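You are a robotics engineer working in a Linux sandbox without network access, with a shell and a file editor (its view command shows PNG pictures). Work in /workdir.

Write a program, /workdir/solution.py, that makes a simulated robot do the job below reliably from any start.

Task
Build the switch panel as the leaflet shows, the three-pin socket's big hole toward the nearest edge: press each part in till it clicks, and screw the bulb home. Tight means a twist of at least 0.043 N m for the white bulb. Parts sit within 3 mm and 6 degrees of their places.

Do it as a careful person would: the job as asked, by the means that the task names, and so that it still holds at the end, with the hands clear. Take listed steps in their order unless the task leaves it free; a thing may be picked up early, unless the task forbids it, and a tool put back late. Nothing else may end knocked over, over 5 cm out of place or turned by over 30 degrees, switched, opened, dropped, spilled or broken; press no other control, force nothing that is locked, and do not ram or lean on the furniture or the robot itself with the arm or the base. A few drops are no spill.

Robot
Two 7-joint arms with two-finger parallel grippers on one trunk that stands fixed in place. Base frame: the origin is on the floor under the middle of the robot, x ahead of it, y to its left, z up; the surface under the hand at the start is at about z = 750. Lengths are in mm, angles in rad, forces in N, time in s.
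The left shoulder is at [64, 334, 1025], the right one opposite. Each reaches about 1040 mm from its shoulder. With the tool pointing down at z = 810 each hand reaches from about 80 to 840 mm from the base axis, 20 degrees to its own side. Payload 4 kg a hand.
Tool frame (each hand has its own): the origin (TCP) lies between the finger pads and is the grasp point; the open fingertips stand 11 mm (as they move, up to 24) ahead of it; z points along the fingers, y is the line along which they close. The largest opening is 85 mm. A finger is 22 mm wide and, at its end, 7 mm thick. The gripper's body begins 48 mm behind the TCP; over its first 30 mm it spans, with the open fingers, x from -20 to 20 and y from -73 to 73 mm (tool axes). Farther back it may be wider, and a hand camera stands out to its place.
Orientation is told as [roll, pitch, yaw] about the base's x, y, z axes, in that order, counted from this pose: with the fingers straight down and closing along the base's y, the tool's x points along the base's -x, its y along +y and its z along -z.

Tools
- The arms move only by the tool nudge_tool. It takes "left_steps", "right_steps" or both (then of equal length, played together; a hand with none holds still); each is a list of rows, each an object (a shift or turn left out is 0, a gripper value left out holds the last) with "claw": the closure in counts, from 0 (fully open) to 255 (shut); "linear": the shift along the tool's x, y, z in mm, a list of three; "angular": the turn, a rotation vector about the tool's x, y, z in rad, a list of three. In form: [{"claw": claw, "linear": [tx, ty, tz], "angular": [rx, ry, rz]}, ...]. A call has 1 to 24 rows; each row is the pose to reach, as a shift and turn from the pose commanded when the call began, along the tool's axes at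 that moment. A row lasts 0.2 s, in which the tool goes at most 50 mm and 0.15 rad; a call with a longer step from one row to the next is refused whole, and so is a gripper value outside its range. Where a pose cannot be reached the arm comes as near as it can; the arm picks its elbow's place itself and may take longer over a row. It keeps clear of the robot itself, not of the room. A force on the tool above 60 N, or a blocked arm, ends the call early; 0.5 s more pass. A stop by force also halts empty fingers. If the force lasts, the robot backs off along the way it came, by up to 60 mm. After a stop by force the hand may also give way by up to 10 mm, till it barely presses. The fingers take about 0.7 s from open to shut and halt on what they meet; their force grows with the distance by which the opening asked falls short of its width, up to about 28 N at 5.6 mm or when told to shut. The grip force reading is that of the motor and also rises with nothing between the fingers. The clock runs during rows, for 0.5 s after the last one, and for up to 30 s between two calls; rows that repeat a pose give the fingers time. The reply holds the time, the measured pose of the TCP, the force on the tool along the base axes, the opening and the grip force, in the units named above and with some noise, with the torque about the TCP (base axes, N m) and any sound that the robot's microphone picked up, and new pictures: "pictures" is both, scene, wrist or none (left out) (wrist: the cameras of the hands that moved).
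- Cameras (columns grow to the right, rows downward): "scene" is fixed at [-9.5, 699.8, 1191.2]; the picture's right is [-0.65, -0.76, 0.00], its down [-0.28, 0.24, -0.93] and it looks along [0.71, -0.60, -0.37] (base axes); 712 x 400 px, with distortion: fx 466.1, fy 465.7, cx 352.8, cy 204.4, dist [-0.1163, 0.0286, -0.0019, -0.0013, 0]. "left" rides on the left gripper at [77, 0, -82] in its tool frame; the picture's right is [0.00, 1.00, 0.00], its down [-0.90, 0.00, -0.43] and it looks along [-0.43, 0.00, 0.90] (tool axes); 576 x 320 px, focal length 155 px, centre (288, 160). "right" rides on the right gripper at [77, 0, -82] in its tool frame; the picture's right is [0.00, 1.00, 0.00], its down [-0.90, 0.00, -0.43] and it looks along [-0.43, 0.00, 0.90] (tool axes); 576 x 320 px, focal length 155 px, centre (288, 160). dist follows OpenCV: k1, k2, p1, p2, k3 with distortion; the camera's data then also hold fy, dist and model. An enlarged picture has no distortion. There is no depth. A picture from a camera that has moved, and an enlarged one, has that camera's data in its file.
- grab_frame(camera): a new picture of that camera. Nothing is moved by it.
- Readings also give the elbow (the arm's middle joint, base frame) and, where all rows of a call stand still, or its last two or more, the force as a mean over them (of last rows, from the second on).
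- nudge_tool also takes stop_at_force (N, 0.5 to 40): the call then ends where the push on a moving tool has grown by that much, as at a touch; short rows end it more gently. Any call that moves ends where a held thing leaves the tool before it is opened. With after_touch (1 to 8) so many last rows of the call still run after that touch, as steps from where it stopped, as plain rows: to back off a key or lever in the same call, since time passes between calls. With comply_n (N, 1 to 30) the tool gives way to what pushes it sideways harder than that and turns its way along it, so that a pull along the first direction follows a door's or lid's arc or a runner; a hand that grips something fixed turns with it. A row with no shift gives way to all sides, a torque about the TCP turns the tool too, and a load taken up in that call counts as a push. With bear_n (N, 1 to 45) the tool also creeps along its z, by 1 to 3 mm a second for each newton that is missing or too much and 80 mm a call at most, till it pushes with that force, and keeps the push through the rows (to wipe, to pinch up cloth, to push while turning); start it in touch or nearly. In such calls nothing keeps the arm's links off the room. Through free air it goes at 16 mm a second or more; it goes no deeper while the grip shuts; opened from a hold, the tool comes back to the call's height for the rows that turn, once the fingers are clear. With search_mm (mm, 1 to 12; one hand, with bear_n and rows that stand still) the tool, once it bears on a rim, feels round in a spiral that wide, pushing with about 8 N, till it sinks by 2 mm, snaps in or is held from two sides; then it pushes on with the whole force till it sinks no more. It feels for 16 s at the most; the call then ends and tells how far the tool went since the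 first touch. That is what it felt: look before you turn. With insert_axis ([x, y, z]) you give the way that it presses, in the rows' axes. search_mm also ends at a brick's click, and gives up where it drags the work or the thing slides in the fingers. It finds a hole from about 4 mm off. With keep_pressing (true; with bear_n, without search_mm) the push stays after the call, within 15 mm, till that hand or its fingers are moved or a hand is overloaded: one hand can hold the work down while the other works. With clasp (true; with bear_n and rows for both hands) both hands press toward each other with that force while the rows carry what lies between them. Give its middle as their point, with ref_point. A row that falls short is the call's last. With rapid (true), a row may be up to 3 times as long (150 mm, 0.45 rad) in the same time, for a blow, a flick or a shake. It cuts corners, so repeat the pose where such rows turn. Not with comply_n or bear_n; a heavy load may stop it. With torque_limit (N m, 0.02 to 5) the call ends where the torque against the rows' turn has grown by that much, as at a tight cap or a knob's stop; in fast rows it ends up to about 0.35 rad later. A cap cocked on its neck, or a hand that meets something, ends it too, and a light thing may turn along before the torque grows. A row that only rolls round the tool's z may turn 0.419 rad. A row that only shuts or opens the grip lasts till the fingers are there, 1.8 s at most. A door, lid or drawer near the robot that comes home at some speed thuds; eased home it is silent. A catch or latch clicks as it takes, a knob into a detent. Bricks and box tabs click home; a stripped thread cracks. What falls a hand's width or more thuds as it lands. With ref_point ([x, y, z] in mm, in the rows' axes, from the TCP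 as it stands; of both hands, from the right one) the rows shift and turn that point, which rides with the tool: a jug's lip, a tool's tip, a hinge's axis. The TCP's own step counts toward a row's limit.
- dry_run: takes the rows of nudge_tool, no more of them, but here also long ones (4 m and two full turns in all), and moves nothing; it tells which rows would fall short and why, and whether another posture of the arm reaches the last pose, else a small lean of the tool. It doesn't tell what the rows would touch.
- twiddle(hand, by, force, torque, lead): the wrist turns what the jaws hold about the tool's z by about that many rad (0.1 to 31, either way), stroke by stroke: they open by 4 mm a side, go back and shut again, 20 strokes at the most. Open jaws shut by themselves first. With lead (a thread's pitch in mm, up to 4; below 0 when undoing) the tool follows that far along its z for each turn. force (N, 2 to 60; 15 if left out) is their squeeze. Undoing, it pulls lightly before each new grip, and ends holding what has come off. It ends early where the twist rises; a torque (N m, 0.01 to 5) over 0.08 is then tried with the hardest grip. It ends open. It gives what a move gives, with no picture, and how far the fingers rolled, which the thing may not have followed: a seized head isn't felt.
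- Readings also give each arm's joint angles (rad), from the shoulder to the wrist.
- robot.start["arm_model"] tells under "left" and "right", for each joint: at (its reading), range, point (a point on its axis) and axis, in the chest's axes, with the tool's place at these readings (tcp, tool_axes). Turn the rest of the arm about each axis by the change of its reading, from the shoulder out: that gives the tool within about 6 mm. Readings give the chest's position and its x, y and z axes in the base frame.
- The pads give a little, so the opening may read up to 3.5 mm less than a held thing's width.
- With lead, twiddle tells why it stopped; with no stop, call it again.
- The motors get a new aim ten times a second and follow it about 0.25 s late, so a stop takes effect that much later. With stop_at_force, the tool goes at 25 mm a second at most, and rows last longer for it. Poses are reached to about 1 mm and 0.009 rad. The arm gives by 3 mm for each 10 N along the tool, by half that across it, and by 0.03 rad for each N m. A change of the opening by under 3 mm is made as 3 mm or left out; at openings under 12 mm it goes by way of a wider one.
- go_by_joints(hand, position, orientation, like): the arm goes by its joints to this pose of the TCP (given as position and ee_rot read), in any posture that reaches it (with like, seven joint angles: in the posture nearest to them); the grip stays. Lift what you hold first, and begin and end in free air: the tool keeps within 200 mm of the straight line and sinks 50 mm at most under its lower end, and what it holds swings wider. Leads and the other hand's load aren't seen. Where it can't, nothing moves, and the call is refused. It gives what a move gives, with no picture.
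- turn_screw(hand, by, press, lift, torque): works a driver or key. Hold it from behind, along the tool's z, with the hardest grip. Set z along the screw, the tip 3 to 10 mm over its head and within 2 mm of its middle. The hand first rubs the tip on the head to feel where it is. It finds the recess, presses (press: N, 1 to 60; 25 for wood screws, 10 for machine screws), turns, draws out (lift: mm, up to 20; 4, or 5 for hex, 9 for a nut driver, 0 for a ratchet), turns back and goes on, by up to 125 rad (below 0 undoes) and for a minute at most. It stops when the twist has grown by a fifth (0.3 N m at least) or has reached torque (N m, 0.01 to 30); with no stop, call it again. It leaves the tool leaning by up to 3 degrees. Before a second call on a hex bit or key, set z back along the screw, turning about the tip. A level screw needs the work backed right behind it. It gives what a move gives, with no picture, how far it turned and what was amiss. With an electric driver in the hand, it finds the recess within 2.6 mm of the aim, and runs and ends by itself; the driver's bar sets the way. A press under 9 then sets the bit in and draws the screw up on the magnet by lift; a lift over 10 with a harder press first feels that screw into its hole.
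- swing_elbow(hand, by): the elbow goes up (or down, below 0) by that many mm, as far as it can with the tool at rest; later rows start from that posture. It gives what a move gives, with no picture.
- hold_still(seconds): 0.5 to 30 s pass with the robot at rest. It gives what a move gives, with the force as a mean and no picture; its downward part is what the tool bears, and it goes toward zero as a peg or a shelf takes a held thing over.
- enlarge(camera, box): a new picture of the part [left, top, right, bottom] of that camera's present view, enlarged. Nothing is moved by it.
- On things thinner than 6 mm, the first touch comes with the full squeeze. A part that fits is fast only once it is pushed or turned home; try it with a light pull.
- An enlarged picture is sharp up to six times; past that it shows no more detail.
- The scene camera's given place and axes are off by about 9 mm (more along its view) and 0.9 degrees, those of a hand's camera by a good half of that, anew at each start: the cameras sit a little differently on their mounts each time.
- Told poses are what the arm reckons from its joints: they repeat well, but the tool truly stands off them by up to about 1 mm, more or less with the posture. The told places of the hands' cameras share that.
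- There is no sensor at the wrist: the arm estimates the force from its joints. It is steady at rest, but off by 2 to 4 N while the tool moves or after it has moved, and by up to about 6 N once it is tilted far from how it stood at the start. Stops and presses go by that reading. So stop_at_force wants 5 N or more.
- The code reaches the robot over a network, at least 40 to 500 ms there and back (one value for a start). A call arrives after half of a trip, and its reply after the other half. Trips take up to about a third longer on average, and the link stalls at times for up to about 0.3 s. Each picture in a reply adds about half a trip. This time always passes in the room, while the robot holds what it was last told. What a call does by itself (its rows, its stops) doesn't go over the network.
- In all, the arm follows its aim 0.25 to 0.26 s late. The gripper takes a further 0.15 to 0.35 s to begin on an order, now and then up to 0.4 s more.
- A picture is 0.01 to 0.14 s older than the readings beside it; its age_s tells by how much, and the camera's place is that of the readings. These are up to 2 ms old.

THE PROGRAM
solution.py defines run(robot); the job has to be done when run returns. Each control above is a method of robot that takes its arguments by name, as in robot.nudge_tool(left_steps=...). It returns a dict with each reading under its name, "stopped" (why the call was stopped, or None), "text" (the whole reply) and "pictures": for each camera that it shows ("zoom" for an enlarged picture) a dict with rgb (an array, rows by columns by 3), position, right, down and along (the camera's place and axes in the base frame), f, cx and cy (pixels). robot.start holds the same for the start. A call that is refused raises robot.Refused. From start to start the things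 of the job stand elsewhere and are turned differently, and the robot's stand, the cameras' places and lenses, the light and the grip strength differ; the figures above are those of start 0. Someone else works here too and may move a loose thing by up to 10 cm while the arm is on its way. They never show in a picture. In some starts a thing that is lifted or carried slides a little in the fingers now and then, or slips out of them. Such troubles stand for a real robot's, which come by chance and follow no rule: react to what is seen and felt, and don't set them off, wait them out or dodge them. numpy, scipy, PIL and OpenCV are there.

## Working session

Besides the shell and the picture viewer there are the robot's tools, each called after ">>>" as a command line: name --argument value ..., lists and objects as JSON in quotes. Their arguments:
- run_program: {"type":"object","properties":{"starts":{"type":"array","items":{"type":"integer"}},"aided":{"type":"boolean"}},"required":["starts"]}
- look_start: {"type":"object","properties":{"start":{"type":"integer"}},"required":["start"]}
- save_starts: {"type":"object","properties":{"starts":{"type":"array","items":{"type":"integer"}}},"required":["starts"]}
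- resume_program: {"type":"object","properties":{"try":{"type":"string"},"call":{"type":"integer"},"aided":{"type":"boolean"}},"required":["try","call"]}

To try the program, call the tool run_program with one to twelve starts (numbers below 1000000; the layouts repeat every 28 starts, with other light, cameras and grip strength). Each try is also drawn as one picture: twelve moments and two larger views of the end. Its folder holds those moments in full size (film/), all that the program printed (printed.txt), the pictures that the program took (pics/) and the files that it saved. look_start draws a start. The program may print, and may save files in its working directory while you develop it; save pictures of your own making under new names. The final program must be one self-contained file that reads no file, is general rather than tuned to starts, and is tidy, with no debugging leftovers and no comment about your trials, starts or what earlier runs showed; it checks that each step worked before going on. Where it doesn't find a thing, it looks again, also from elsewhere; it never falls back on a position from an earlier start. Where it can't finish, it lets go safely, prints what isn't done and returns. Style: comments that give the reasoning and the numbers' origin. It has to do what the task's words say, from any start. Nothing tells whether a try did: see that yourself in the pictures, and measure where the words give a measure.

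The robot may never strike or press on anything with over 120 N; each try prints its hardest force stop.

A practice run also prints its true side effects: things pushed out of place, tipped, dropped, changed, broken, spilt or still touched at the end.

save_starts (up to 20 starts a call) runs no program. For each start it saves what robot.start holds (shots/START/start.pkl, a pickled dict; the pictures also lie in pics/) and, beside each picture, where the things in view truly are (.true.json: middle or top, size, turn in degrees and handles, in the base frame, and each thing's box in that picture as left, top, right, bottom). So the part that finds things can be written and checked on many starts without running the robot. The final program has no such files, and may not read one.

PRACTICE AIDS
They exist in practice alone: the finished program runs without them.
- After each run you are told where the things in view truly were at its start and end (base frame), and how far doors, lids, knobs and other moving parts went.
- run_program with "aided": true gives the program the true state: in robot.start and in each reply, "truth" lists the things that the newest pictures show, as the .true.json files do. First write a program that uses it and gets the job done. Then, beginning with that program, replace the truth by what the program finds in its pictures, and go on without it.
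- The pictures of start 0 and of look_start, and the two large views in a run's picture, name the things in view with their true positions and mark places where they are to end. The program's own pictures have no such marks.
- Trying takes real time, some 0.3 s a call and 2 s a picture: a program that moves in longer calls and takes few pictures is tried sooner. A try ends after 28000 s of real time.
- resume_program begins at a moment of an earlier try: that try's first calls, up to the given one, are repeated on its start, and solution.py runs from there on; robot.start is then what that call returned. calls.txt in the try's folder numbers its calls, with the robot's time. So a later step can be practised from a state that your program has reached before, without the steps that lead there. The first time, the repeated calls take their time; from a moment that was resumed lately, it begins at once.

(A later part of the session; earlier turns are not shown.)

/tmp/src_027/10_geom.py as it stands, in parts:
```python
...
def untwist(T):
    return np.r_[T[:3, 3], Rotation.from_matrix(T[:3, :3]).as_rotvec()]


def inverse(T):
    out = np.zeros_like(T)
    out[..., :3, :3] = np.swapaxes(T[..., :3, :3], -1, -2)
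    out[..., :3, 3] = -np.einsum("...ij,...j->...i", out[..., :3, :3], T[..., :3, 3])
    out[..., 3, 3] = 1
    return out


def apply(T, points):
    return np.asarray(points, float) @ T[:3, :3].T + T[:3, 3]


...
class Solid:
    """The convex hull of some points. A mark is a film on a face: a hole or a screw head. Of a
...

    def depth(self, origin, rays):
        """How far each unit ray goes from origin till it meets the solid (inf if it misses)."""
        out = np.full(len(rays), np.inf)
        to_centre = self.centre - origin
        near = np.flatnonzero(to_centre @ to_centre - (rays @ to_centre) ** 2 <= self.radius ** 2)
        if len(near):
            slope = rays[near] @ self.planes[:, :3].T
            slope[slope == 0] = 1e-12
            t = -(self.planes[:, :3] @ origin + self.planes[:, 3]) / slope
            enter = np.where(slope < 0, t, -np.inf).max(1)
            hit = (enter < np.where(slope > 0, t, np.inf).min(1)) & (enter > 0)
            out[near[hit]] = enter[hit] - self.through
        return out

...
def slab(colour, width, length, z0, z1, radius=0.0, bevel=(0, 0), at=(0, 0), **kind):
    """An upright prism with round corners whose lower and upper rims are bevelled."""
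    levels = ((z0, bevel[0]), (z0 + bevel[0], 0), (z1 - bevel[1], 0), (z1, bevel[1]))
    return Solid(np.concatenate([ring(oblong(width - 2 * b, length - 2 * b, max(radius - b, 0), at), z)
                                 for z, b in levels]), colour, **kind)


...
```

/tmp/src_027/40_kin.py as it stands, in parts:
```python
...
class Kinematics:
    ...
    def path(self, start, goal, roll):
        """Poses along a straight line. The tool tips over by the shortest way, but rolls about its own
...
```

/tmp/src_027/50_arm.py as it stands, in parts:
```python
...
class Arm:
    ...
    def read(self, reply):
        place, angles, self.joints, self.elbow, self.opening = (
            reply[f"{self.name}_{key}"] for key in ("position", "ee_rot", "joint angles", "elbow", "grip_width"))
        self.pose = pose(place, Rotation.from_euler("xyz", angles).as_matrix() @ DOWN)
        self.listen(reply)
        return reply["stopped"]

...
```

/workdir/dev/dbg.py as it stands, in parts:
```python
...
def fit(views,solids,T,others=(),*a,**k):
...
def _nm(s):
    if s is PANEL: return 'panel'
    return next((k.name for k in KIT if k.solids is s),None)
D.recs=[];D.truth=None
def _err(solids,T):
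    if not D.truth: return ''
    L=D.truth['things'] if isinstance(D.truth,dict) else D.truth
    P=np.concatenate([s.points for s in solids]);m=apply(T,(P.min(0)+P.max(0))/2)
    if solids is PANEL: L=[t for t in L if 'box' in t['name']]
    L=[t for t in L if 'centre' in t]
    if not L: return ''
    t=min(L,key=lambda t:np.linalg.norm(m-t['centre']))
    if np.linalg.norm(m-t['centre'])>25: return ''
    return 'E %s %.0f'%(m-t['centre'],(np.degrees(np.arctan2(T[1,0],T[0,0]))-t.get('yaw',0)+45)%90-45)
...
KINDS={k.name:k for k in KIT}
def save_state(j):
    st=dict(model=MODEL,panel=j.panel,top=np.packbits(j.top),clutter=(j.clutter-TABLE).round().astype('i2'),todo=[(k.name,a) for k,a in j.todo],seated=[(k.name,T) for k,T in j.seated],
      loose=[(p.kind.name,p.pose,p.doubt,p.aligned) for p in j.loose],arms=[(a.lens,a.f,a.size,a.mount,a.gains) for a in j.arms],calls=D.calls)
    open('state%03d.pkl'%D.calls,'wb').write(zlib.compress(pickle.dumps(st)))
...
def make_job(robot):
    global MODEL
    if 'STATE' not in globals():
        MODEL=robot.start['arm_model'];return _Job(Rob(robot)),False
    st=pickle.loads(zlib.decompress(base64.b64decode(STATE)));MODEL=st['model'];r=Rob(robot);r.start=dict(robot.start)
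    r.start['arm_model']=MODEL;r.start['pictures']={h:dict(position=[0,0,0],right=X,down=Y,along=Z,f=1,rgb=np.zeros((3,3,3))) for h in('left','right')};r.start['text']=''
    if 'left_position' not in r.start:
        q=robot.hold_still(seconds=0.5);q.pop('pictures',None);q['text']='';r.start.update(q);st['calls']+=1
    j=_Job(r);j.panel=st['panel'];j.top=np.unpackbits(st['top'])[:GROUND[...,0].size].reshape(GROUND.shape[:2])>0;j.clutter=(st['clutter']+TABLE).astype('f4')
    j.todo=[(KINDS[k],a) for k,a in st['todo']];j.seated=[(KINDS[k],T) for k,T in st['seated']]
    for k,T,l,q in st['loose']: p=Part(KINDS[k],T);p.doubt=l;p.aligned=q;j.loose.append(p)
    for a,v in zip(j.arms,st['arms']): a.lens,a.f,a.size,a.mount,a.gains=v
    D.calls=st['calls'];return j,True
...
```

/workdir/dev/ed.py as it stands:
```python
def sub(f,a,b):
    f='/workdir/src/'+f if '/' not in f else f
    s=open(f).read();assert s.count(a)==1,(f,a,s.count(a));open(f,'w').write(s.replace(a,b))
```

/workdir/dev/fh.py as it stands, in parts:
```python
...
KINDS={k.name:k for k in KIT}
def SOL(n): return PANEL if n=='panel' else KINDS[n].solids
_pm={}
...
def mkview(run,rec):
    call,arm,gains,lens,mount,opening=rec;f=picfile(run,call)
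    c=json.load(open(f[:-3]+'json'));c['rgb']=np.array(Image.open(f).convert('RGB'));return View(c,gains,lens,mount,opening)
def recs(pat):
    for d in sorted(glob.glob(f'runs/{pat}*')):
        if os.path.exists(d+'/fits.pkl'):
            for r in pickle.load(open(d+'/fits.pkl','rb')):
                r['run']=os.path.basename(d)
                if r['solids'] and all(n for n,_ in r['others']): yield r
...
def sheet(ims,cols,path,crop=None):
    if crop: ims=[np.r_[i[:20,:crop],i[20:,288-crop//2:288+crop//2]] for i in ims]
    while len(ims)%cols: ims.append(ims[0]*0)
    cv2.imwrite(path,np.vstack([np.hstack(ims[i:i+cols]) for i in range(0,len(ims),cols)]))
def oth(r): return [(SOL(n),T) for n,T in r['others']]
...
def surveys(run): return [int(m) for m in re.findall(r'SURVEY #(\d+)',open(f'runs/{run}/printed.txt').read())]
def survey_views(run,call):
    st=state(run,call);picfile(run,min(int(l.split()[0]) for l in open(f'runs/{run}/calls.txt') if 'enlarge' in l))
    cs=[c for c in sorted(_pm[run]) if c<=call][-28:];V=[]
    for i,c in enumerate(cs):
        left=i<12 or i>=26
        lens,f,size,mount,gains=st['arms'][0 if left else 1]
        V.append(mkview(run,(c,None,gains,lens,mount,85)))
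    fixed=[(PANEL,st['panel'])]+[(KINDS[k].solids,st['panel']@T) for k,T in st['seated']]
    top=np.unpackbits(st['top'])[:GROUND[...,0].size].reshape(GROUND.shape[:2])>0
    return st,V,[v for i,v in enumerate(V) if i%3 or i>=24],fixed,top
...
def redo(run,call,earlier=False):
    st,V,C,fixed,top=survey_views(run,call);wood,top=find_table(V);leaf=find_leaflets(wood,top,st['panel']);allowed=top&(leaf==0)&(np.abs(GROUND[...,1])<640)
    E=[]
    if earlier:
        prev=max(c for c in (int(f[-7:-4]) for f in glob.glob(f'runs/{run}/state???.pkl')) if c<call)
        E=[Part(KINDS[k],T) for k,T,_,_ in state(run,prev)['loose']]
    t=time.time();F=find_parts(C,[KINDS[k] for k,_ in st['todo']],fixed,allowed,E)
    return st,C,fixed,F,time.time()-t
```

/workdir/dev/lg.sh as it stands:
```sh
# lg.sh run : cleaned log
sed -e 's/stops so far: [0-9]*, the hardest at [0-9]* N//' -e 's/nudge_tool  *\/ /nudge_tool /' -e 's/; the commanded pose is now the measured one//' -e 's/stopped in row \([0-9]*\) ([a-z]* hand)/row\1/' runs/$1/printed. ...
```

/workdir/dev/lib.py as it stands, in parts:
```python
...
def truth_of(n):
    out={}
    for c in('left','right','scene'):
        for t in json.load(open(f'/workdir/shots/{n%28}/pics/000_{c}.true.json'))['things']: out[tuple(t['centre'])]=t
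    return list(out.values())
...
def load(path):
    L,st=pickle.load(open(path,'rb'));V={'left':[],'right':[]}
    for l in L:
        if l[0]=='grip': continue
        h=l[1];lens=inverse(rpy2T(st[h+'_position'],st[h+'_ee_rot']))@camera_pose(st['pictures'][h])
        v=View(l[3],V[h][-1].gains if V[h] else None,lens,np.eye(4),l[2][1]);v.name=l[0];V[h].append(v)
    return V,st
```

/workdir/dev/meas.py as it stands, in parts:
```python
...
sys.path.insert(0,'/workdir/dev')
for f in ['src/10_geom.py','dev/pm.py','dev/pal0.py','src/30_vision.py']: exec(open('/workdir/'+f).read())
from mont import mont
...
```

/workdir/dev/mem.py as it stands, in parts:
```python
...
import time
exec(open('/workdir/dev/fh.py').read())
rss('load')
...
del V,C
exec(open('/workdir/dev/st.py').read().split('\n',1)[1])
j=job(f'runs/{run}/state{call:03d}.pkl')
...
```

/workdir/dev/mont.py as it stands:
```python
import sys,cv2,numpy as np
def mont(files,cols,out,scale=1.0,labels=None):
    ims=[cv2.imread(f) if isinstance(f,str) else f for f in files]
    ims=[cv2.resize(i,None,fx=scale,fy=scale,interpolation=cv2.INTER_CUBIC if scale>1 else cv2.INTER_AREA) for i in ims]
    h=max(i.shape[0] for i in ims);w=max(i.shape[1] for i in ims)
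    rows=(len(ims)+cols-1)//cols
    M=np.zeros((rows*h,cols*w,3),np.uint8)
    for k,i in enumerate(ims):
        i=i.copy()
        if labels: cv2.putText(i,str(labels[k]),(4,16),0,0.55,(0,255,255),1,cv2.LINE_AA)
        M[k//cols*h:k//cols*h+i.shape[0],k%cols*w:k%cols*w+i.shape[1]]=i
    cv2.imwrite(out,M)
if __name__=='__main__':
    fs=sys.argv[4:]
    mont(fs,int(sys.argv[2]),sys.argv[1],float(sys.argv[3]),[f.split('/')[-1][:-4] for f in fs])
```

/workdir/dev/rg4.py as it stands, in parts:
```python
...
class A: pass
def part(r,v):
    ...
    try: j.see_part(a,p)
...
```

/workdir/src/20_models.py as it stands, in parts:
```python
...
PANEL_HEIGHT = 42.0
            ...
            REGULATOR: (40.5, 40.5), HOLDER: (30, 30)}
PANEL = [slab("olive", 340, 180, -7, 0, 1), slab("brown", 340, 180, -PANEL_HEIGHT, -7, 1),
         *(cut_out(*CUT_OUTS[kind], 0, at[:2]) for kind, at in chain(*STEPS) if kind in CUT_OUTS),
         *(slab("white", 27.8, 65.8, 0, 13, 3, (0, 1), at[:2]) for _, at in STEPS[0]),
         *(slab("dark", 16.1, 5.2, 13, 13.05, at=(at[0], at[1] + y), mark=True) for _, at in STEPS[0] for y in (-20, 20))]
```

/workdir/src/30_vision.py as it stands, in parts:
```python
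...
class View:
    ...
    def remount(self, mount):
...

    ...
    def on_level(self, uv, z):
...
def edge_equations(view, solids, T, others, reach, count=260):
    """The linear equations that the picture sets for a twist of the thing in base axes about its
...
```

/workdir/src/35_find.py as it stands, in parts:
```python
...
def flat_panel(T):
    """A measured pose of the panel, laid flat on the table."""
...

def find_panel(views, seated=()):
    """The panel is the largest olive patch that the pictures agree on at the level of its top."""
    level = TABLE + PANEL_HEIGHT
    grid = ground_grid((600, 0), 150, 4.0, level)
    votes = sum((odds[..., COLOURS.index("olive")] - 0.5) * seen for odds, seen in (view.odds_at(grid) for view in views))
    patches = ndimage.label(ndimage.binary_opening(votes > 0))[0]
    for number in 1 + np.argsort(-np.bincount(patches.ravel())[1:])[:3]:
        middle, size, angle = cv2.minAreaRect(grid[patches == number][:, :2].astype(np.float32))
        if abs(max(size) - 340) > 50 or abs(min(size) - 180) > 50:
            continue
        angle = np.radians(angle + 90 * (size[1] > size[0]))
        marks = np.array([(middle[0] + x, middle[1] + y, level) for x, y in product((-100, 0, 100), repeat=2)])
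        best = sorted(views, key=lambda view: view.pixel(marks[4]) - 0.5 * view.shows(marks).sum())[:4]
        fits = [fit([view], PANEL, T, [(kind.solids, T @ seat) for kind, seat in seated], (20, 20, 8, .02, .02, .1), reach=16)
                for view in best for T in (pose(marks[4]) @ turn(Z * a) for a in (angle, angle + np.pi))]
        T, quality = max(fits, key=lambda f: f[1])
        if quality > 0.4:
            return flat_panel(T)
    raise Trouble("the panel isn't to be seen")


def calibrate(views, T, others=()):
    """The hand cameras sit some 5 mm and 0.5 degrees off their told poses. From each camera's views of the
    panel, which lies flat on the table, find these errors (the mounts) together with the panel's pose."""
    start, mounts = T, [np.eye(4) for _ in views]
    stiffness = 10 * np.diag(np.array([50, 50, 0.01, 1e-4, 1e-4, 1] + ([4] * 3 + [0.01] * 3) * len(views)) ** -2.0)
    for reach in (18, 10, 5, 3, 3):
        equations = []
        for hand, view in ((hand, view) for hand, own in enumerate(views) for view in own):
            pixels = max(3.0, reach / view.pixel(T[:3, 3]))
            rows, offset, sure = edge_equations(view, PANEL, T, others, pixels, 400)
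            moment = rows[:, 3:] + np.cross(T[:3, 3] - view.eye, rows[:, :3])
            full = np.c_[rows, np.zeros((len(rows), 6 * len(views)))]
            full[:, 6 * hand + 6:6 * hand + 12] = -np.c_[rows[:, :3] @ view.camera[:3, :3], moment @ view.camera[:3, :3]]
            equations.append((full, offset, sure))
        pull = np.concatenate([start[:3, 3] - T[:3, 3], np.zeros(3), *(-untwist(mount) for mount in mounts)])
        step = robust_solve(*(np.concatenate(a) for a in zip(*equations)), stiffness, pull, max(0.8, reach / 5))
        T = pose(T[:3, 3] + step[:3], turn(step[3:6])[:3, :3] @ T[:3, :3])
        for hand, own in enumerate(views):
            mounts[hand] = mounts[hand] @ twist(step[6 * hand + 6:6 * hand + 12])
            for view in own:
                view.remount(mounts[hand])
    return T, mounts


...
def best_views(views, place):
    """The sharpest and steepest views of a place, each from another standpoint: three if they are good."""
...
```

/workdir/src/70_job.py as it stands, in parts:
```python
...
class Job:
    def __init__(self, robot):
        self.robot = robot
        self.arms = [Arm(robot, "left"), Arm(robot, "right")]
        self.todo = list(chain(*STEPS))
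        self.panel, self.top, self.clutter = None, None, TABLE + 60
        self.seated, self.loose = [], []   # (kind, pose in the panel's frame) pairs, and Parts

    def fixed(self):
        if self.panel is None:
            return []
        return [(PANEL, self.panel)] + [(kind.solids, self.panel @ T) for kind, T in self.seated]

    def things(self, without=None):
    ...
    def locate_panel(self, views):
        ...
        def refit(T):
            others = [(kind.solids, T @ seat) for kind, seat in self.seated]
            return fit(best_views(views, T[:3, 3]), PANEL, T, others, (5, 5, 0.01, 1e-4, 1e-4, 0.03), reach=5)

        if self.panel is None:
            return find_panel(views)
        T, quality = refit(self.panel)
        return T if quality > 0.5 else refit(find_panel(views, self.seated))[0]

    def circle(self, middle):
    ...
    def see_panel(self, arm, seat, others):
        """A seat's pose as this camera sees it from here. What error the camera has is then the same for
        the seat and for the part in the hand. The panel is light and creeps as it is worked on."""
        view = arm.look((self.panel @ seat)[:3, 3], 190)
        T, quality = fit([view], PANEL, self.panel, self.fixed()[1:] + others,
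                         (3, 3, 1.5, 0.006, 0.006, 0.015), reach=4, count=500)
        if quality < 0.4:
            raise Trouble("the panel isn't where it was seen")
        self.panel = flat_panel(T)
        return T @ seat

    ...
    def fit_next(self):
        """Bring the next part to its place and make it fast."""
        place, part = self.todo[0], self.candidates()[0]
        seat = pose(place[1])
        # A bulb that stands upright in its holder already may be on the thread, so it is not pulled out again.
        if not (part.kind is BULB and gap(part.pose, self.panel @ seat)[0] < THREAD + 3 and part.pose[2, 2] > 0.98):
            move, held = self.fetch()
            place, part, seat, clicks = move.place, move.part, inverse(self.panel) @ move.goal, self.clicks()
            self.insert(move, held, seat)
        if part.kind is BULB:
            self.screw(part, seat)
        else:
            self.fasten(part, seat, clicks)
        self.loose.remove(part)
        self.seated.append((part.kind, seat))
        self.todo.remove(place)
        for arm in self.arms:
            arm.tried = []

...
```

View /tmp/m.png

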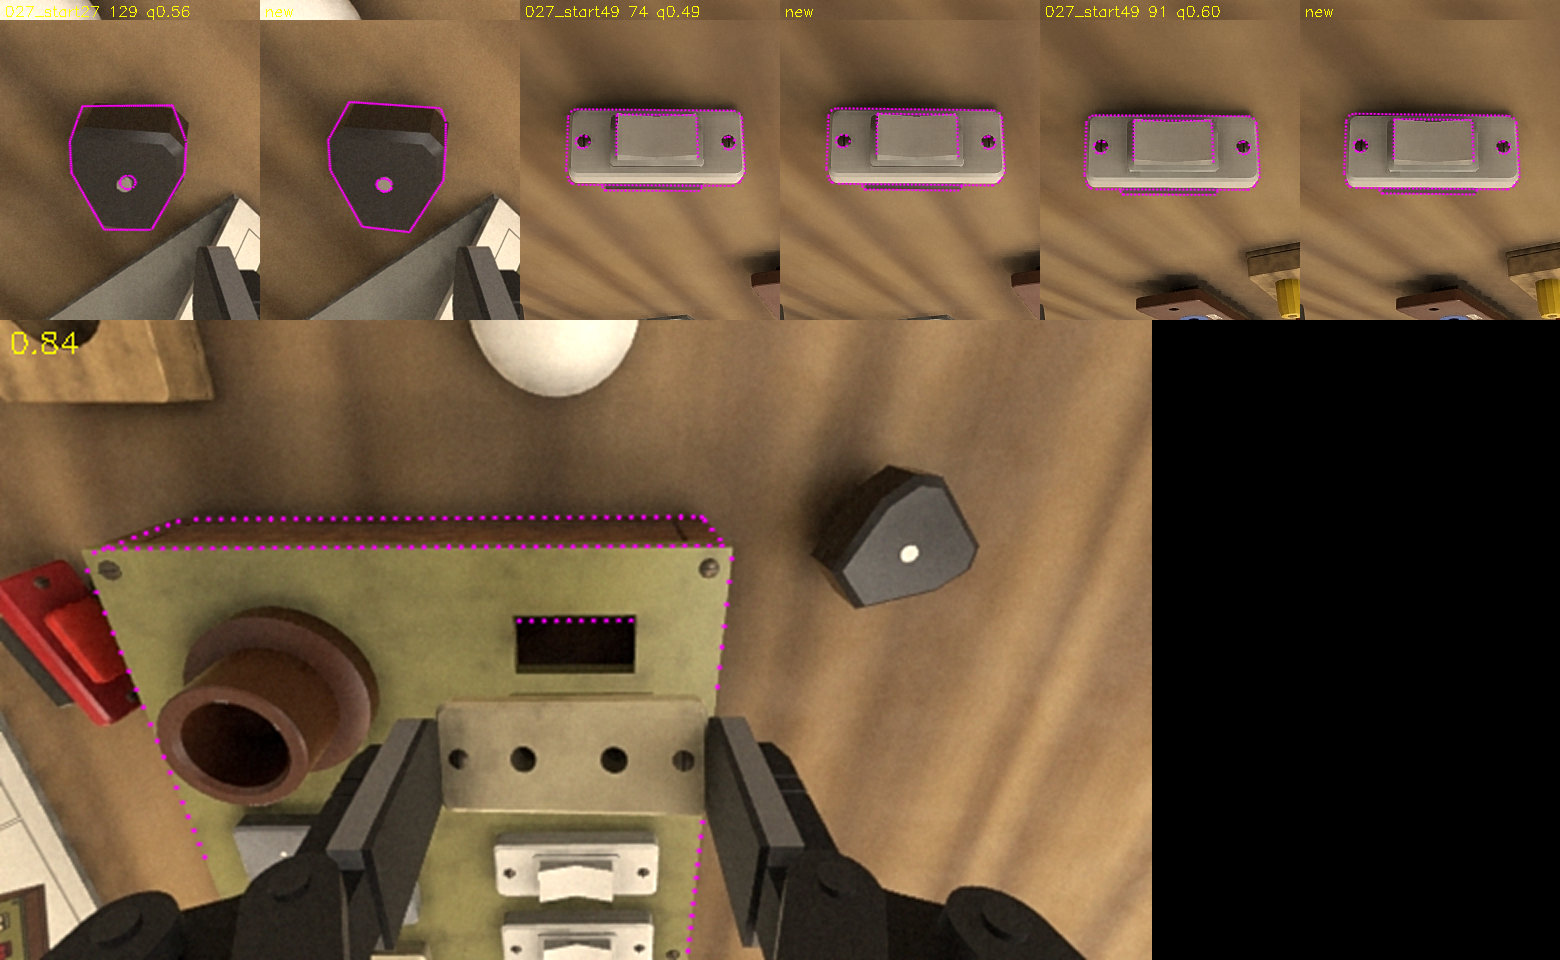

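```bash
cd /workdir && cat > /tmp/t.py <<'E'
exec(open('dev/rg4.py').read().split("Q=coll")[0])
ims=[];seen=collections.Counter()
for r in recs('027'):
    if r['who']!='see_panel': continue
    c=mkview(r['run'],r['views'][0]);e=apply(inverse(r['T']),c.eye)
    if (abs(e[0])>180 or abs(e[1])>105) and seen[r['run']]<1 and r['n']%3==0:
        seen[r['run']]+=1;ims.append(ov(c,PANEL,r['T1'],oth(r),'%s %d q%.2f'%(r['run'],r['n'],r['q'])))
sheet(ims[:9],3,'/tmp/m.png')
E
export OMP_NUM_THREADS=1 OPENBLAS_NUM_THREADS=1; python3 /tmp/t.py
```

```text
(no output)
```

View /tmp/m.png

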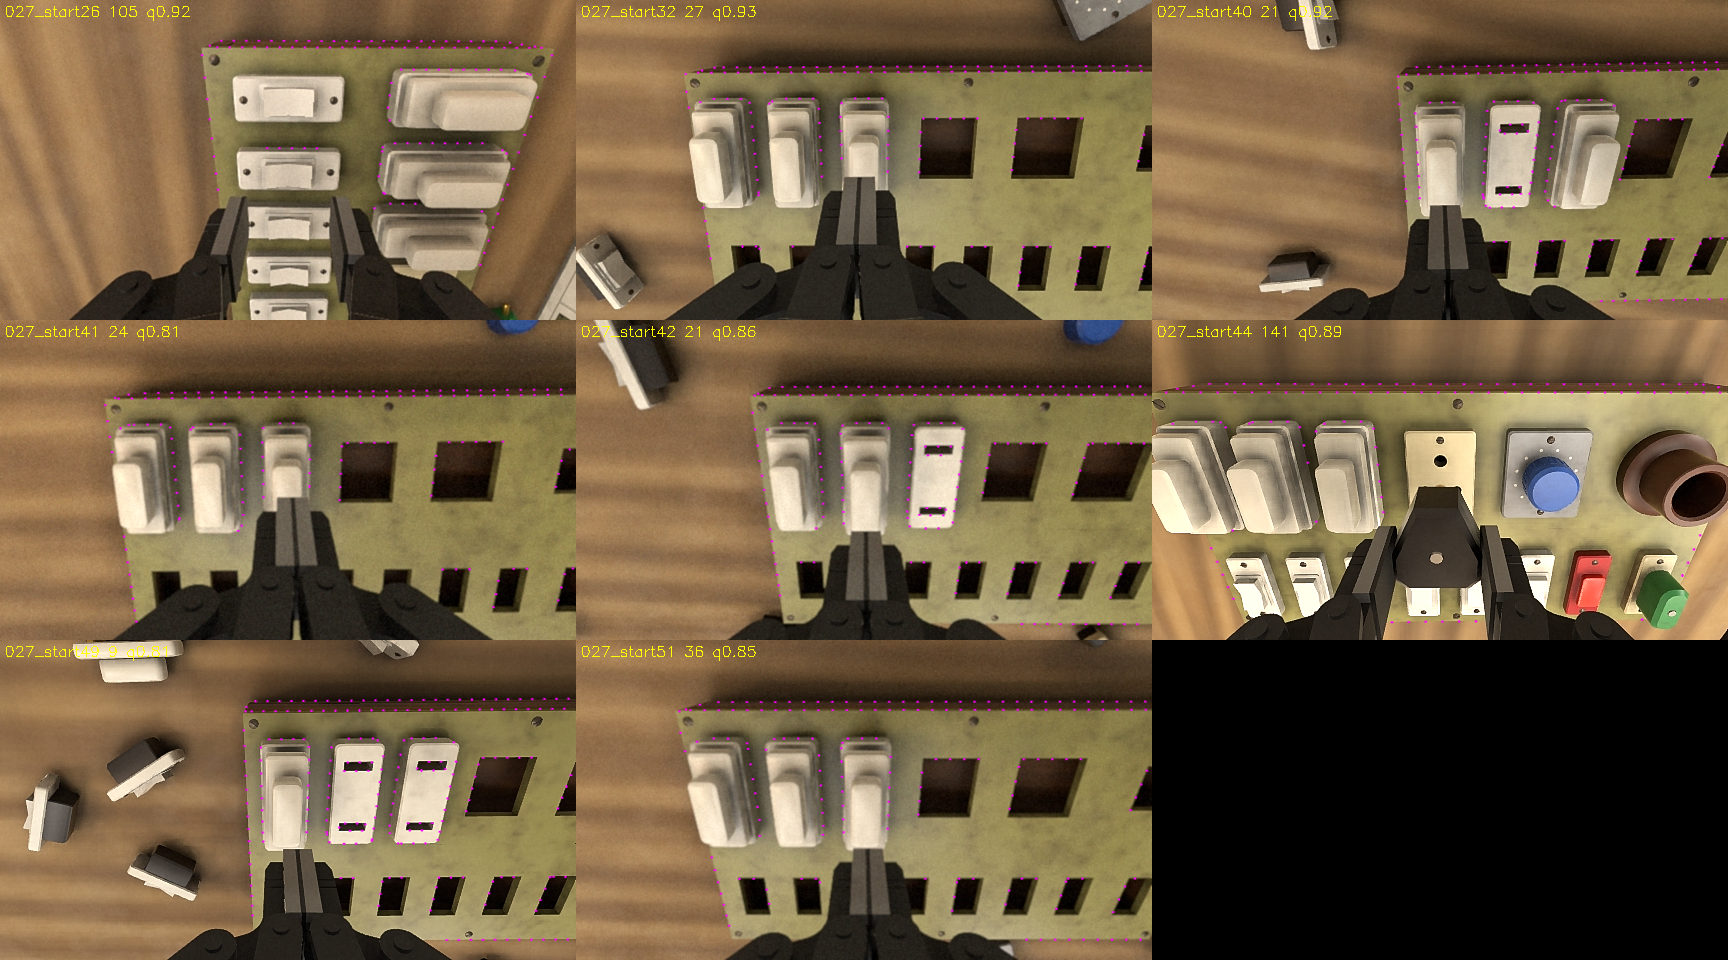

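```bash
cd /workdir && cat > dev/rg5.py <<'E'
exec(open('dev/fh.py').read())
THIN=[slab("olive",340,180,-.2,0,1),slab("brown",340,180,-PANEL_HEIGHT,-.2,1)]+PANEL[2:]
def moved(s,T): return Solid(apply(T,s.points),s.colour,s.mark,s.sunk,s.through)
R=collections.defaultdict(list)
for r in recs(sys.argv[1]):
    if r['who']!='see_panel': continue
    v=mkview(r['run'],r['views'][0]);O=oth(r);row=[]
    P=apply(inverse(r['T']),v.on_level(v.size/2,800))
    for S,o in ((PANEL,O),(THIN,O),(THIN+[moved(s,inverse(r['T'])@U) for ss,U in O[:-1] for s in ss],O[-1:])):
        t=time.time();T,q=fit([v],S,r['T'],o,*r['a'],**r['k']);row.append((T,q,time.time()-t))
    R[r['run']].append((r['n'],len(O),P,row))
pickle.dump(dict(R),open('/tmp/rg5.pkl','wb'))
E
cat > /tmp/t.py <<'E'
exec(open('dev/lib.py').read())
R=pickle.load(open('/tmp/rg5.pkl','rb'))
for c in range(3):
    E=[]
    for run,L in R.items():
        for i,(n,k,P,row) in enumerate(L):
            nb=[apply(flat_panel(L[j][3][c][0]),P) for j in range(max(0,i-3),min(len(L),i+4)) if j!=i]
            d=apply(row[c][0],P)-np.median(nb,0);E.append((k,np.hypot(*d[:2]),abs(d[2]),row[c][1],row[c][2]))
    E=np.array(E)
    for name,m in (('early',E[:,0]<10),('late',E[:,0]>=10)): print(c,name,m.sum(),'xy',np.percentile(E[m,1],[50,90,98,100]),'z',np.percentile(E[m,2],[50,90,100]),'q',np.percentile(E[m,3],[0,10,50]),'t %.2f'%E[m,4].mean())
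E
export OMP_NUM_THREADS=1 OPENBLAS_NUM_THREADS=1; time python3 dev/rg5.py 027; python3 /tmp/t.py
```

```text
0 early 144 xy [0.83 1.97 2.54 3.83] z [0.42 0.83 1.78] q [0.77 0.85 0.93] t 0.03
0 late 152 xy [0.64 1.84 2.75 2.96] z [0.34 0.68 1.19] q [0.   0.86 0.98] t 0.03
1 early 144 xy [0.69 1.87 2.32 3.77] z [0.39 0.8  1.6 ] q [0.78 0.84 0.94] t 0.03
1 late 152 xy [0.52 1.69 2.29 2.92] z [0.28 0.74 1.19] q [0.   0.86 0.98] t 0.03
2 early 144 xy [0.69 1.85 2.33 3.73] z [0.44 0.83 1.64] q [0.77 0.83 0.91] t 0.03
2 late 152 xy [0.55 1.51 2.22 2.51] z [0.4  0.75 1.43] q [0.78 0.82 0.88] t 0.04
real	0m44.064s
user	0m43.635s
sys	0m0.147s
```

```bash
cd /workdir && python3 - <<'E'
exec(open('dev/ed.py').read())
sub('20_models.py','''PANEL = [slab("olive", 340, 180, -7, 0, 1), slab("brown", 340, 180, -PANEL_HEIGHT, -7, 1),
''','''# The olive board is 7 mm thick, but its sides are in shade and look like the box.
PANEL = [slab("olive", 340, 180, -0.2, 0, 1), slab("brown", 340, 180, -PANEL_HEIGHT, -0.2, 1),
''')
sub('10_geom.py','''    def depth(self, origin, rays):
''','''    def moved(self, T):
        return Solid(apply(T, self.points), self.colour, self.mark, self.sunk, self.through)

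    def depth(self, origin, rays):
''')
sub('35_find.py','def find_panel(views, seated=()):','def find_panel(views, solids):')
sub('35_find.py','''fit([view], PANEL, T, [(kind.solids, T @ seat) for kind, seat in seated], (20, 20, 8, .02, .02, .1), reach=16)''','''fit([view], solids, T, (), (20, 20, 8, .02, .02, .1), reach=16)''')
sub('35_find.py','def calibrate(views, T, others=()):','def calibrate(views, T):')
sub('35_find.py','edge_equations(view, PANEL, T, others, pixels, 400)','edge_equations(view, PANEL, T, (), pixels, 400)')
sub('70_job.py','''        self.seated, self.loose = [], []   # (kind, pose in the panel's frame) pairs, and Parts

    def fixed(self):
        if self.panel is None:
            return []
        return [(PANEL, self.panel)] + [(kind.solids, self.panel @ T) for kind, T in self.seated]
''','''        self.built, self.loose = PANEL, []   # the solids of the panel with all that is fast in it, and the other Parts

    def fixed(self):
        return [] if self.panel is None else [(self.built, self.panel)]
''')
sub('70_job.py','''            others = [(kind.solids, T @ seat) for kind, seat in self.seated]
            return fit(best_views(views, T[:3, 3]), PANEL, T, others, (5, 5, 0.01, 1e-4, 1e-4, 0.03), reach=5)

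        if self.panel is None:
            return find_panel(views)
        T, quality = refit(self.panel)
        return T if quality > 0.5 else refit(find_panel(views, self.seated))[0]
''','''            return fit(best_views(views, T[:3, 3]), self.built, T, (), (5, 5, 0.01, 1e-4, 1e-4, 0.03), reach=5)

        if self.panel is None:
            return find_panel(views, self.built)
        T, quality = refit(self.panel)
        return T if quality > 0.5 else refit(find_panel(views, self.built))[0]
''')
sub('70_job.py','''        T, quality = fit([view], PANEL, self.panel, self.fixed()[1:] + others,
                         (3, 3, 1.5, 0.006, 0.006, 0.015), reach=4, count=500)
''','''        T, quality = fit([view], self.built, self.panel, others, (3, 3, 1.5, 0.006, 0.006, 0.015), reach=4, count=500)
''')
sub('70_job.py','''        self.seated.append((part.kind, seat))
''','''        self.built = self.built + [solid.moved(seat) for solid in part.kind.solids]
''')
f='/workdir/dev/dbg.py'
sub(f,'''    if s is PANEL: return 'panel'
''','''    if s[0] is PANEL[0]: return 'panel' if len(s)==len(PANEL) else ('panel',len(s))
''')
sub(f,'''    P=np.concatenate([s.points for s in solids]);m=''','''    if solids[0] is PANEL[0]: solids=PANEL
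    P=np.concatenate([s.points for s in solids]);m=''')
sub(f,'''seated=[(k.name,T) for k,T in j.seated],''','''built=[(s.points,s.colour,s.mark,s.sunk,s.through) for s in j.built[len(PANEL):]],''')
sub(f,''';j.seated=[(KINDS[k],T) for k,T in st['seated']]''',''';j.built=PANEL+([Solid(*s) for s in st['built']] if 'built' in st else [s.moved(T) for k,T in st['seated'] for s in KINDS[k].solids])''')
sub('/workdir/dev/st.py',''';j.seated=[(KINDS[k],T) for k,T in st['seated']]''',''';j.built=PANEL+([Solid(*s) for s in st['built']] if 'built' in st else [s.moved(T) for k,T in st['seated'] for s in KINDS[k].solids])''')
f='/workdir/dev/fh.py'
sub(f,'''def SOL(n): return PANEL if n=='panel' else KINDS[n].solids''','''def built(st): return PANEL+([Solid(*s) for s in st['built']] if 'built' in st else [s.moved(T) for k,T in st['seated'] for s in KINDS[k].solids])
_B={}
def SOL(n): return PANEL if n=='panel' else _B['b'][:n[1]] if isinstance(n,tuple) else KINDS[n].solids''')
sub(f,'''            for r in pickle.load(''','''            _B['b']=built(pickle.loads(zlib.decompress(open(max(glob.glob(d+'/state*.pkl'),key=lambda f:int(f.split('state')[1][:-4])),'rb').read())))
            for r in pickle.load(''')
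sub(f,'''    fixed=[(PANEL,st['panel'])]+[(KINDS[k].solids,st['panel']@T) for k,T in st['seated']]''','''    fixed=[(built(st),st['panel'])]''')
sub(f,'''fixed,allowed,E)''','''fixed,allowed,E,lambda p:(print('  closer',p.round()),C)[1])''')
E
cat > /tmp/t.py <<'E'
exec(open('dev/fh.py').read())
NEW=PANEL;OLD=[slab("olive", 340, 180, -7, 0, 1), slab("brown", 340, 180, -PANEL_HEIGHT, -7, 1)]+PANEL[2:]
for run in sorted(os.path.basename(d) for d in glob.glob('runs/027_*')):
    call=surveys(run)[0];st,V,C,fixed,top=survey_views(run,call);out=[]
    tr=next(t for t in truth_of(int(run[9:])) if 'box' in t['name'])
    for PANEL in (OLD,NEW):
        for v in V: v.remount(np.eye(4))
        T=find_panel(V[:24],PANEL);T,M=calibrate([V[:12]+V[26:],V[12:26]],T)
        q=np.mean([fit([v],PANEL,T,(),(.01,)*3+(1e-4,)*3)[1] for v in V[24:]])
        out.append((T[:2,3]-tr['centre'][:2],np.r_[untwist(M[0])[:3],untwist(M[1])[:3]],q))
    print(run,out[0][0],out[1][0],out[1][1]-out[0][1],'%.2f %.2f'%(out[0][2],out[1][2]))
E
export OMP_NUM_THREADS=1 OPENBLAS_NUM_THREADS=1; time python3 /tmp/t.py
```

```text
027_start26 [-0.56  0.19] [-0.63  0.07] [-0.48  0.19 -0.04 -0.07  0.07 -0.3 ] 0.90 0.90
027_start27 [-0.03  0.33] [-0.02  0.09] [ 0.25  0.2  -0.45  0.31  0.59 -0.26] 0.82 0.82
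027_start32 [0.21 0.13] [0.23 0.12] [-0.07 -0.24 -0.3  -0.11 -0.25 -0.4 ] 0.91 0.87
027_start40 [-0.21  0.84] [-0.32  0.83] [-0.56  0.06 -0.22  0.12  0.11 -0.25] 0.97 0.96
027_start41 [0.37 0.21] [0.33 0.2 ] [-0.22 -0.03 -0.19  0.1  -0.2  -0.4 ] 0.95 0.96
027_start42 [ 0.57 -0.23] [ 0.43 -0.19] [ 0.06  0.07 -0.48  0.38  0.06 -0.37] 0.95 0.94
027_start44 [ 0.21 -0.28] [ 0.14 -0.36] [-1.    0.31 -0.39  0.45  0.49  0.42] 0.86 0.91
027_start48 [0.42 0.61] [0.17 0.56] [ 0.05  0.34 -0.45  0.08  0.16 -0.62] 0.85 0.77
027_start49 [-0.33  0.45] [-0.45  0.42] [ 0.1   0.2  -0.3   0.04  0.17 -0.38] 0.74 0.80
027_start51 [0.19 0.1 ] [0.16 0.1 ] [-0.14  0.15 -0.23  0.33 -0.08 -0.26] 0.92 0.94
real	0m59.850s
user	0m57.694s
sys	0m0.855s
```

```bash
cd /workdir && for r in 44 48 42; do echo "=== $r"; sh dev/lg.sh 027_start$r 150 | grep -v "fit.*see_held\|fit.*see_part" | awk '/plug left|plug right/{p=1} /bulb|no arm/{p=0} p' | head -48; done
```

```text
=== 44
  t=955 #467 green plug right [ 623.9 -267.2  759.6] 0 > 0 [ 416.1 -142.2  759. ] w 36 short 0.0 cost 4.9  slack 16
    line #471 9 z 778.2 err [ 0.3 -0.2  0.4] 0.3 deg F [ 1.8  0.6 -0.5] w 52.8
      #477 nudge_tool row5: force
    line #477 6 z 778.5 err [ 0.2 -0.3  2.9] 0.5 deg F [2.2 0.7 1.9] w 36.1
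  t=974 #479 green plug left [ 416.3 -142.6  759. ] 40v > 50 (140, -46, 8) w 36 short 0.0 cost 3.3  slack 16
    line #484 9 z 775.6 err [0.  0.5 0.5] 0.3 deg F [0.7 1.1 4.7] w 52.1
    fit116 see_panel q 0.84 [504.6  76.  792. ] [ 1.  -0.8  0.  -0.  -0.   0.2] E [0.6 0.  0.5] -0
    line #492  z 838.7 err [-0.  -0.5 -0.4] 0.4 deg F [-2.4  2.1  2.4] w 36.1
    line #493  z 839.7 err [0.7 0.4 0.6] 0.3 deg F [-2.2 -0.3  1.9] w 36.1
      #494 nudge_tool row4: force
    line #494 14 z 839.3 err [ 0.8  0.2 11.2] 0.3 deg F [-2.4  0.2  3.4] w 36.1
      #495 nudge_tool the left tool went since the first touch: [-1.9, 0.3, -7.3] / row10: it sank and bears again, or is held from two sides
    bear #495 10 ['search_mm'] z 831.9 d [-1.9  0.2 -7.4] 0.3 deg F [-0.6 -0.2  5. ] w 36.1
      #496 nudge_tool heard: snap
    bear #496 20 ['comply_n'] z 826.8 d [ 1.1 -0.1 -5.1] 1.5 deg F [ 0.4  4.1 21.5] w 36.1
  t=1015 #498 black plug right [ 489.6 -245.5  763.2] 0 > 0 (-10, 42, 8) w 38 short 0.0 cost 0.3  slack 16
    line #505 9 z 791.6 err [-0.4  0.2 -0.6] 0.3 deg F [1.6 1.5 2. ] w 54.0
    fit124 see_panel q 0.97 [503.5  76.5 792.2] [-1.2  0.5  0.2 -0.1 -0.  -0.1] E [-0.5  0.5  0.7] -0
    line #512  z 843.4 err [ 0.2 -0.3 -0.1] 0.5 deg F [ 0.9  1.2 -0.7] w 38.0
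    line #513 14 z 835.7 err [ 1.6 -0.4  3.2] 0.2 deg F [ 1.2 -0.2  5.5] w 38.0
      #514 nudge_tool the right tool went since the first touch: [0.1, -0.2, -1.0]
    bear #514 10 ['search_mm'] z 834.9 d [-0.1 -0.1 -0.8] 2.1 deg F [-1.1 -0.1  8.2] w 38.0
    bear #515 20 ['comply_n'] z 834.9 d [0. 0. 0.] 0.1 deg F [-1.7 -0.4 19.6] w 38.0
    fit127 see_panel q 0.97 [502.8  74.9 792.3] [-0.7 -1.6  0.3 -0.   0.  -0.5] E [-0.2  0.9  0.8] 0
    line #520  z 843.3 err [-0.1  0.1  0.4] 0.2 deg F [-0.2  0.2 -0.9] w 38.0
    line #521 14 z 835.4 err [ 1.1 -0.4  3.5] 0.6 deg F [ 0.2 -1.2  4.7] w 38.0
      #522 nudge_tool the right tool went since the first touch: [0.0, -0.3, -0.9]
    bear #522 10 ['search_mm'] z 834.6 d [ 0.1 -0.4 -0.8] 1.8 deg F [-2.3  3.6 10.5] w 38.0
    bear #523 20 ['comply_n'] z 834.6 d [0. 0. 0.] 0.2 deg F [-2.6  0.5 19.8] w 38.0
    fit130 see_panel q 0.99 [502.   73.5 792.3] [-0.7 -1.4  0.3 -0.   0.  -0.5] E [0.  0.5 0.8] 1
    line #528  z 842.3 err [-0.   0.6 -0.3] 0.4 deg F [1.6 0.4 2.3] w 38.0
    line #529  z 843.6 err [ 0.4 -0.5  1. ] 0.4 deg F [1.8 1.3 1.7] w 38.0
    line #530 14 z 835.4 err [ 1.5 -0.2  3.8] 0.5 deg F [ 2.8 -1.5  7.5] w 38.0
      #531 nudge_tool the right tool went since the first touch: [0.3, 0.4, -2.2]
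    bear #531 10 ['search_mm'] z 833.5 d [ 0.3  0.2 -1.9] 1.1 deg F [-0.4 -5.4  8.9] w 38.0
    bear #532 20 ['comply_n'] z 833.4 d [-0.4  0.1 -0.1] 0.5 deg F [-0.9 -2.4 20.6] w 38.0
Looking again: the black plug doesn't go into its place
    line #535 7 z 791.5 err [0.5 0.4 1.7] 0.2 deg F [2.3 0.9 3.1] w 38.0
    fit131 refit q 0.97 [502.2  73.3 792. ] [ 0.2 -0.2 -0.  -0.  -0.  -0.1] E [0.2 0.3 0.5] 0
  SURVEY #580 2 missing [] low []
  NEW [('black plug', [491.0, -246.0, 763.0], 1.0)]
  t=1181 #580 black plug right [ 490.5 -246.   763.4] 0 > 0 (-10, 42, 8) w 36 short 0.0 cost 0.4  slack 16
    line #585 9 z 792.7 err [0.3 0.1 0.1] 0.2 deg F [2.5 1.3 0.5] w 52.4
    fit141 see_panel q 0.89 [501.7  73.9 791.9] [-0.5  0.6 -0.1 -0.1  0.1 -0.1] E [-0.3  0.9  0.4] 0
    line #592  z 845.3 err [-0.2  0.7 -0.3] 0.6 deg F [1.4 1.7 0.7] w 36.1
    line #593  z 846.4 err [-0.4 -0.9  0.8] 0.3 deg F [1.9 0.3 2.1] w 36.1
    line #594 14 z 838.7 err [ 0.  -0.5  4.1] 0.1 deg F [-1.9 -2.5  7.7] w 36.1
      #595 nudge_tool the right tool went since the first touch: [-0.7, -0.2, -3.6] / row10: it sank and bears again, or is held from two sides
=== 48
  t=1153 #600 green plug right [ 428.1 -282.3  758.5] 0 > 0 [417.8   3.9 759. ] w 36 short 0.0 cost 3.4  slack 16
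    line #605 9 z 776.2 err [-0.3  0.1 -0.5] 0.1 deg F [-0.1 -0.3  0. ] w 52.1
    line #612 6 z 777.0 err [-0.6  0.1  0.9] 0.3 deg F [0.3 0.7 4. ] w 35.9
  t=1183 #614 green plug right [417.2   4.  759. ] 39v > 50 (140, -46, 8) w 36 short 0.0 cost 1.4  slack 16
    line #619 9 z 776.1 err [-0.3  0.5  0.6] 0.3 deg F [ 1.4 -0.5  0.1] w 51.7
    fit152 see_panel q 0.99 [650.6  10.2 792.1] [ 0.8 -0.1  0.1  0.  -0.  -0.1] E [2.6 0.2 0.6] 0
    line #627  z 845.3 err [ 0.2 -0.3 -0.8] 0.3 deg F [ 2.3 -1.   2. ] w 35.9
    line #628 14 z 838.3 err [0.2 0.9 3.2] 0.4 deg F [ 1.1 -1.2  7.8] w 35.9
      #629 nudge_tool the right tool went since the first touch: [-1.1, -8.4, -9.3] / row10: it sank and bears again, or is held from two sides
    bear #629 10 ['search_mm'] z 829.1 d [-1.1 -8.4 -9.2] 0.6 deg F [ 1.5 -0.5  1.4] w 35.9
    bear #630 20 ['comply_n'] z 828.7 d [ 0.5 -0.2 -0.4] 0.5 deg F [-0.3 -1.8 19.6] w 35.9
    fit153 see_panel q 1.00 [649.2  10.8 792.2] [-1.5  0.6  0.2  0.   0.   0.2] E [1.2 0.8 0.8] 0
    line #637 6 z 847.7 err [0.3 0.4 1.3] 0.1 deg F [0.1 1.1 3. ] w 0.0
    bear #638 20 ['comply_n'] z 845.6 d [ 0.   8.6 -2.1] 0.8 deg F [ 0.2  4.2 17.8] w 0.0
    bear #639 30 ['comply_n'] z 824.1 d [ -4.4   0.  -21.5] 1.4 deg F [-1.   0.3 28.1] w 0.0
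    bear #640 40 ['comply_n'] z 824.0 d [ 0.1  0.2 -0.1] 0.5 deg F [-1.7  0.4 39.5] w 0.0
    pressed right 2
    fit154 see_panel q 1.00 [649.6  10.7 792. ] [ 0.4 -0.2 -0.  -0.  -0.  -0. ] E [1.6 0.7 0.5] 0
    line #645 6 z 848.6 err [0.4 0.3 0.1] 0.2 deg F [-0.3  0.4 -0.4] w 0.0
    bear #646 20 ['comply_n'] z 826.2 d [  0.6   0.2 -22.4] 0.5 deg F [-3.2  0.  19.6] w 0.0
    bear #647 30 ['comply_n'] z 826.1 d [-0.3 -0.1 -0.1] 0.7 deg F [-1.2  0.  29.9] w 0.0
    bear #648 40 ['comply_n'] z 826.0 d [-0.1 -0.2 -0.1] 0.5 deg F [-0.4 -0.1 38.7] w 0.0
    pressed right 18
    fit155 see_panel q 1.00 [649.5  10.9 792. ] [-0.1  0.2  0.   0.   0.   0. ] E [1.5 0.9 0.5] 0
    fit156 see_seated q 0.00 [ 604.  -129.3  800. ] [-0.  0.  0. -0. -0.  0.] E [ 1.   0.7 16.5] 0
Looking again: the green plug isn't in its place
    fit157 refit q 0.98 [648.9  10.8 792. ] [-0.6 -0.1 -0.   0.  -0.   0. ] E [0.9 0.8 0.5] 0
  SURVEY #696 3 missing [] low []
  NEW [('green plug', [589.0, -200.0, 758.0], -0.0)]
  t=1318 #696 green plug right [ 589.  -199.6  758.5] 0 > 0 [417.8  -3.9 759. ] w 36 short 0.0 cost 3.5  slack 16
    line #701 9 z 776.5 err [-0.3 -0.2 -0.1] 0.2 deg F [ 1.  -0.3  0.2] w 52.5
    line #707 6 z 776.8 err [0.2 0.1 1.1] 0.4 deg F [-0.1 -0.2  2.6] w 35.9
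  t=1358 #709 green plug left [418.   -3.8 759. ] 40v > 49 (140, -46, 8) w 36 short 0.0 cost 1.7  slack 16
    line #714 9 z 774.8 err [ 0.  -0.4 -0.1] 0.2 deg F [-3.8 -0.9  1.7] w 52.1
    fit164 see_panel q 0.85 [649.    9.8 792. ] [ 0.1 -1.  -0.   0.  -0.  -0.1] E [ 1.  -0.2  0.5] 0
    line #722  z 842.1 err [-0.5  0.4  0.1] 0.2 deg F [-2.7 -0.5  3.3] w 35.9
    line #723  z 841.9 err [ 0.4 -0.1 -0.1] 0.3 deg F [-3.1  0.4  3. ] w 35.9
    line #724 14 z 836.6 err [ 0.3 -0.6  5.6] 0.5 deg F [-4.1  1.9  8.9] w 35.9
      #725 nudge_tool the left tool went since the first touch: [-2.1, 3.5, -1.6]
    bear #725 10 ['search_mm'] z 834.9 d [-2.3  3.4 -1.7] 1.6 deg F [-4.6 -1.2 12.2] w 35.9
    bear #726 20 ['comply_n'] z 834.0 d [ 0.   0.1 -0.9] 0.5 deg F [-5.7  0.9 20.1] w 35.9
    fit167 see_panel q 0.93 [648.6   9.9 791.8] [-0.4  0.2 -0.2  0.   0.  -0.1] E [ 0.6 -0.1  0.4] 0
    line #731  z 843.4 err [-0.1  0.5 -0.5] 0.3 deg F [-5.  -2.2  2.5] w 35.9
    line #732  z 844.5 err [-0.3 -0.8  0.6] 0.6 deg F [-5.1 -1.7  2.4] w 35.9
    line #733 14 z 838.0 err [-0.4  0.1  5.1] 0.6 deg F [-8.5 -1.5 10.5] w 35.9
      #734 nudge_tool the left tool went since the first touch: [-1.5, 2.1, -2.2]
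    bear #734 10 ['search_mm'] z 835.6 d [-1.5  1.8 -2.4] 1.4 deg F [-4.1 -0.3 10.9] w 35.9
      #735 nudge_tool heard: snap
=== 42
  t=867 #447 green plug right [ 656.  -175.8  758.8] 0 > 0 [417.8   3.9 759. ] w 36 short 0.0 cost 3.5  slack 16
    line #452 9 z 777.5 err [0.  0.6 0.5] 0.1 deg F [ 0.9 -1.   1.1] w 51.9
    line #459 6 z 777.6 err [0.4 0.6 2.1] 0.4 deg F [-0.9 -1.7  3.2] w 36.0
  t=898 #461 green plug right [418.2   4.5 759. ] 39v > 50 (140, -46, 8) w 36 short 0.0 cost 1.4  slack 16
    line #466 9 z 775.2 err [ 0.3  0.1 -0.1] 0.1 deg F [ 0.2 -0.5  1.9] w 51.7
    fit146 see_panel q 1.00 [646.3  58.9 791.6] [-0.2  0.2 -0.4  0.   0.  -0.1] E [ 0.3 -0.1  0.1] -0
    line #474  z 840.9 err [ 0.  -0.1  0.7] 0.3 deg F [0.7 1.5 1.2] w 36.0
    line #475 14 z 831.3 err [0.4 0.1 2.1] 0.4 deg F [-0.1 -0.8  6.4] w 36.0
      #476 nudge_tool the right tool went since the first touch: [-0.7, 2.0, -2.2]
    bear #476 10 ['search_mm'] z 829.3 d [-0.7  2.1 -2. ] 0.9 deg F [-1.1  4.3  5.6] w 36.0
    bear #477 20 ['comply_n'] z 829.0 d [-0.1 -0.3 -0.3] 0.6 deg F [-2.9  1.5 19.7] w 36.0
    fit147 see_panel q 1.00 [645.7  58.5 792.1] [-0.6 -0.4  0.1 -0.   0.  -0.2] E [ 0.6 -0.6  0.7] -0
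      #484 nudge_tool row5: force
    line #484 6 z 852.4 err [0.1 0.1 6. ] 0.3 deg F [ 0.6 -1.4  1.9] w 0.0
      #485 nudge_tool heard: snap
    bear #485 20 ['comply_n'] z 847.0 d [ 0.1  0.2 -5.4] 0.3 deg F [-2.2 -2.3 20.4] w 0.0
    pressed right 0
  t=962 #486 black plug right [ 688.  -363.3  763. ] 30 > 29 (-10, 42, 8) w 38 short 0.0 cost 0.4  slack 16
    line #490 9 z 789.1 err [-0.4 -0.1 -0.4] 0.2 deg F [-0.2 -1.6  1.5] w 54.5
Looking again: the black plug isn't in the fingers
    fit149 refit q 0.94 [646.1  58.5 792. ] [ 0.4  0.   0.   0.  -0.   0.1] E [ 1.1 -0.5  0.5] -0
  SURVEY #537 2 missing [] low []
  NEW [('black plug', [785.0, -368.0, 763.0], 1.0)]
  t=1028 #537 black plug right [ 785.  -368.1  763. ] 30 > 30 (-10, 42, 8) w 38 short 0.0 cost 1.3  slack 16
    line #542 9 z 789.9 err [-0.2 -0.2  0.4] 0.4 deg F [ 1.2 -2.7  0.8] w 54.0
    fit153 see_panel q 1.00 [646.   59.2 791.9] [-0.   0.7 -0.1 -0.  -0.  -0. ] E [1.  0.2 0.4] -0
    line #549  z 842.1 err [0.4 0.6 0.5] 0.3 deg F [ 0.  -1.4  0.1] w 37.9
    line #550  z 841.9 err [ 0.1 -0.1  0.3] 0.4 deg F [ 0.  -1.1 -1. ] w 37.9
    line #551 14 z 837.2 err [ 0.1 -0.4  6.6] 0.6 deg F [-1.9 -1.7  7.9] w 37.9
      #552 nudge_tool the right tool went since the first touch: [-0.1, -0.5, -5.3] / row10: it sank and bears again, or is held from two sides
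    bear #552 10 ['search_mm'] z 832.0 d [ 0.  -0.5 -5.2] 0.8 deg F [-0.3 -0.3  1.9] w 37.9
      #553 nudge_tool heard: snap
    bear #553 20 ['comply_n'] z 826.8 d [ 0.  -0.1 -5.2] 0.2 deg F [-3.2 -2.5 20. ] w 37.9
```

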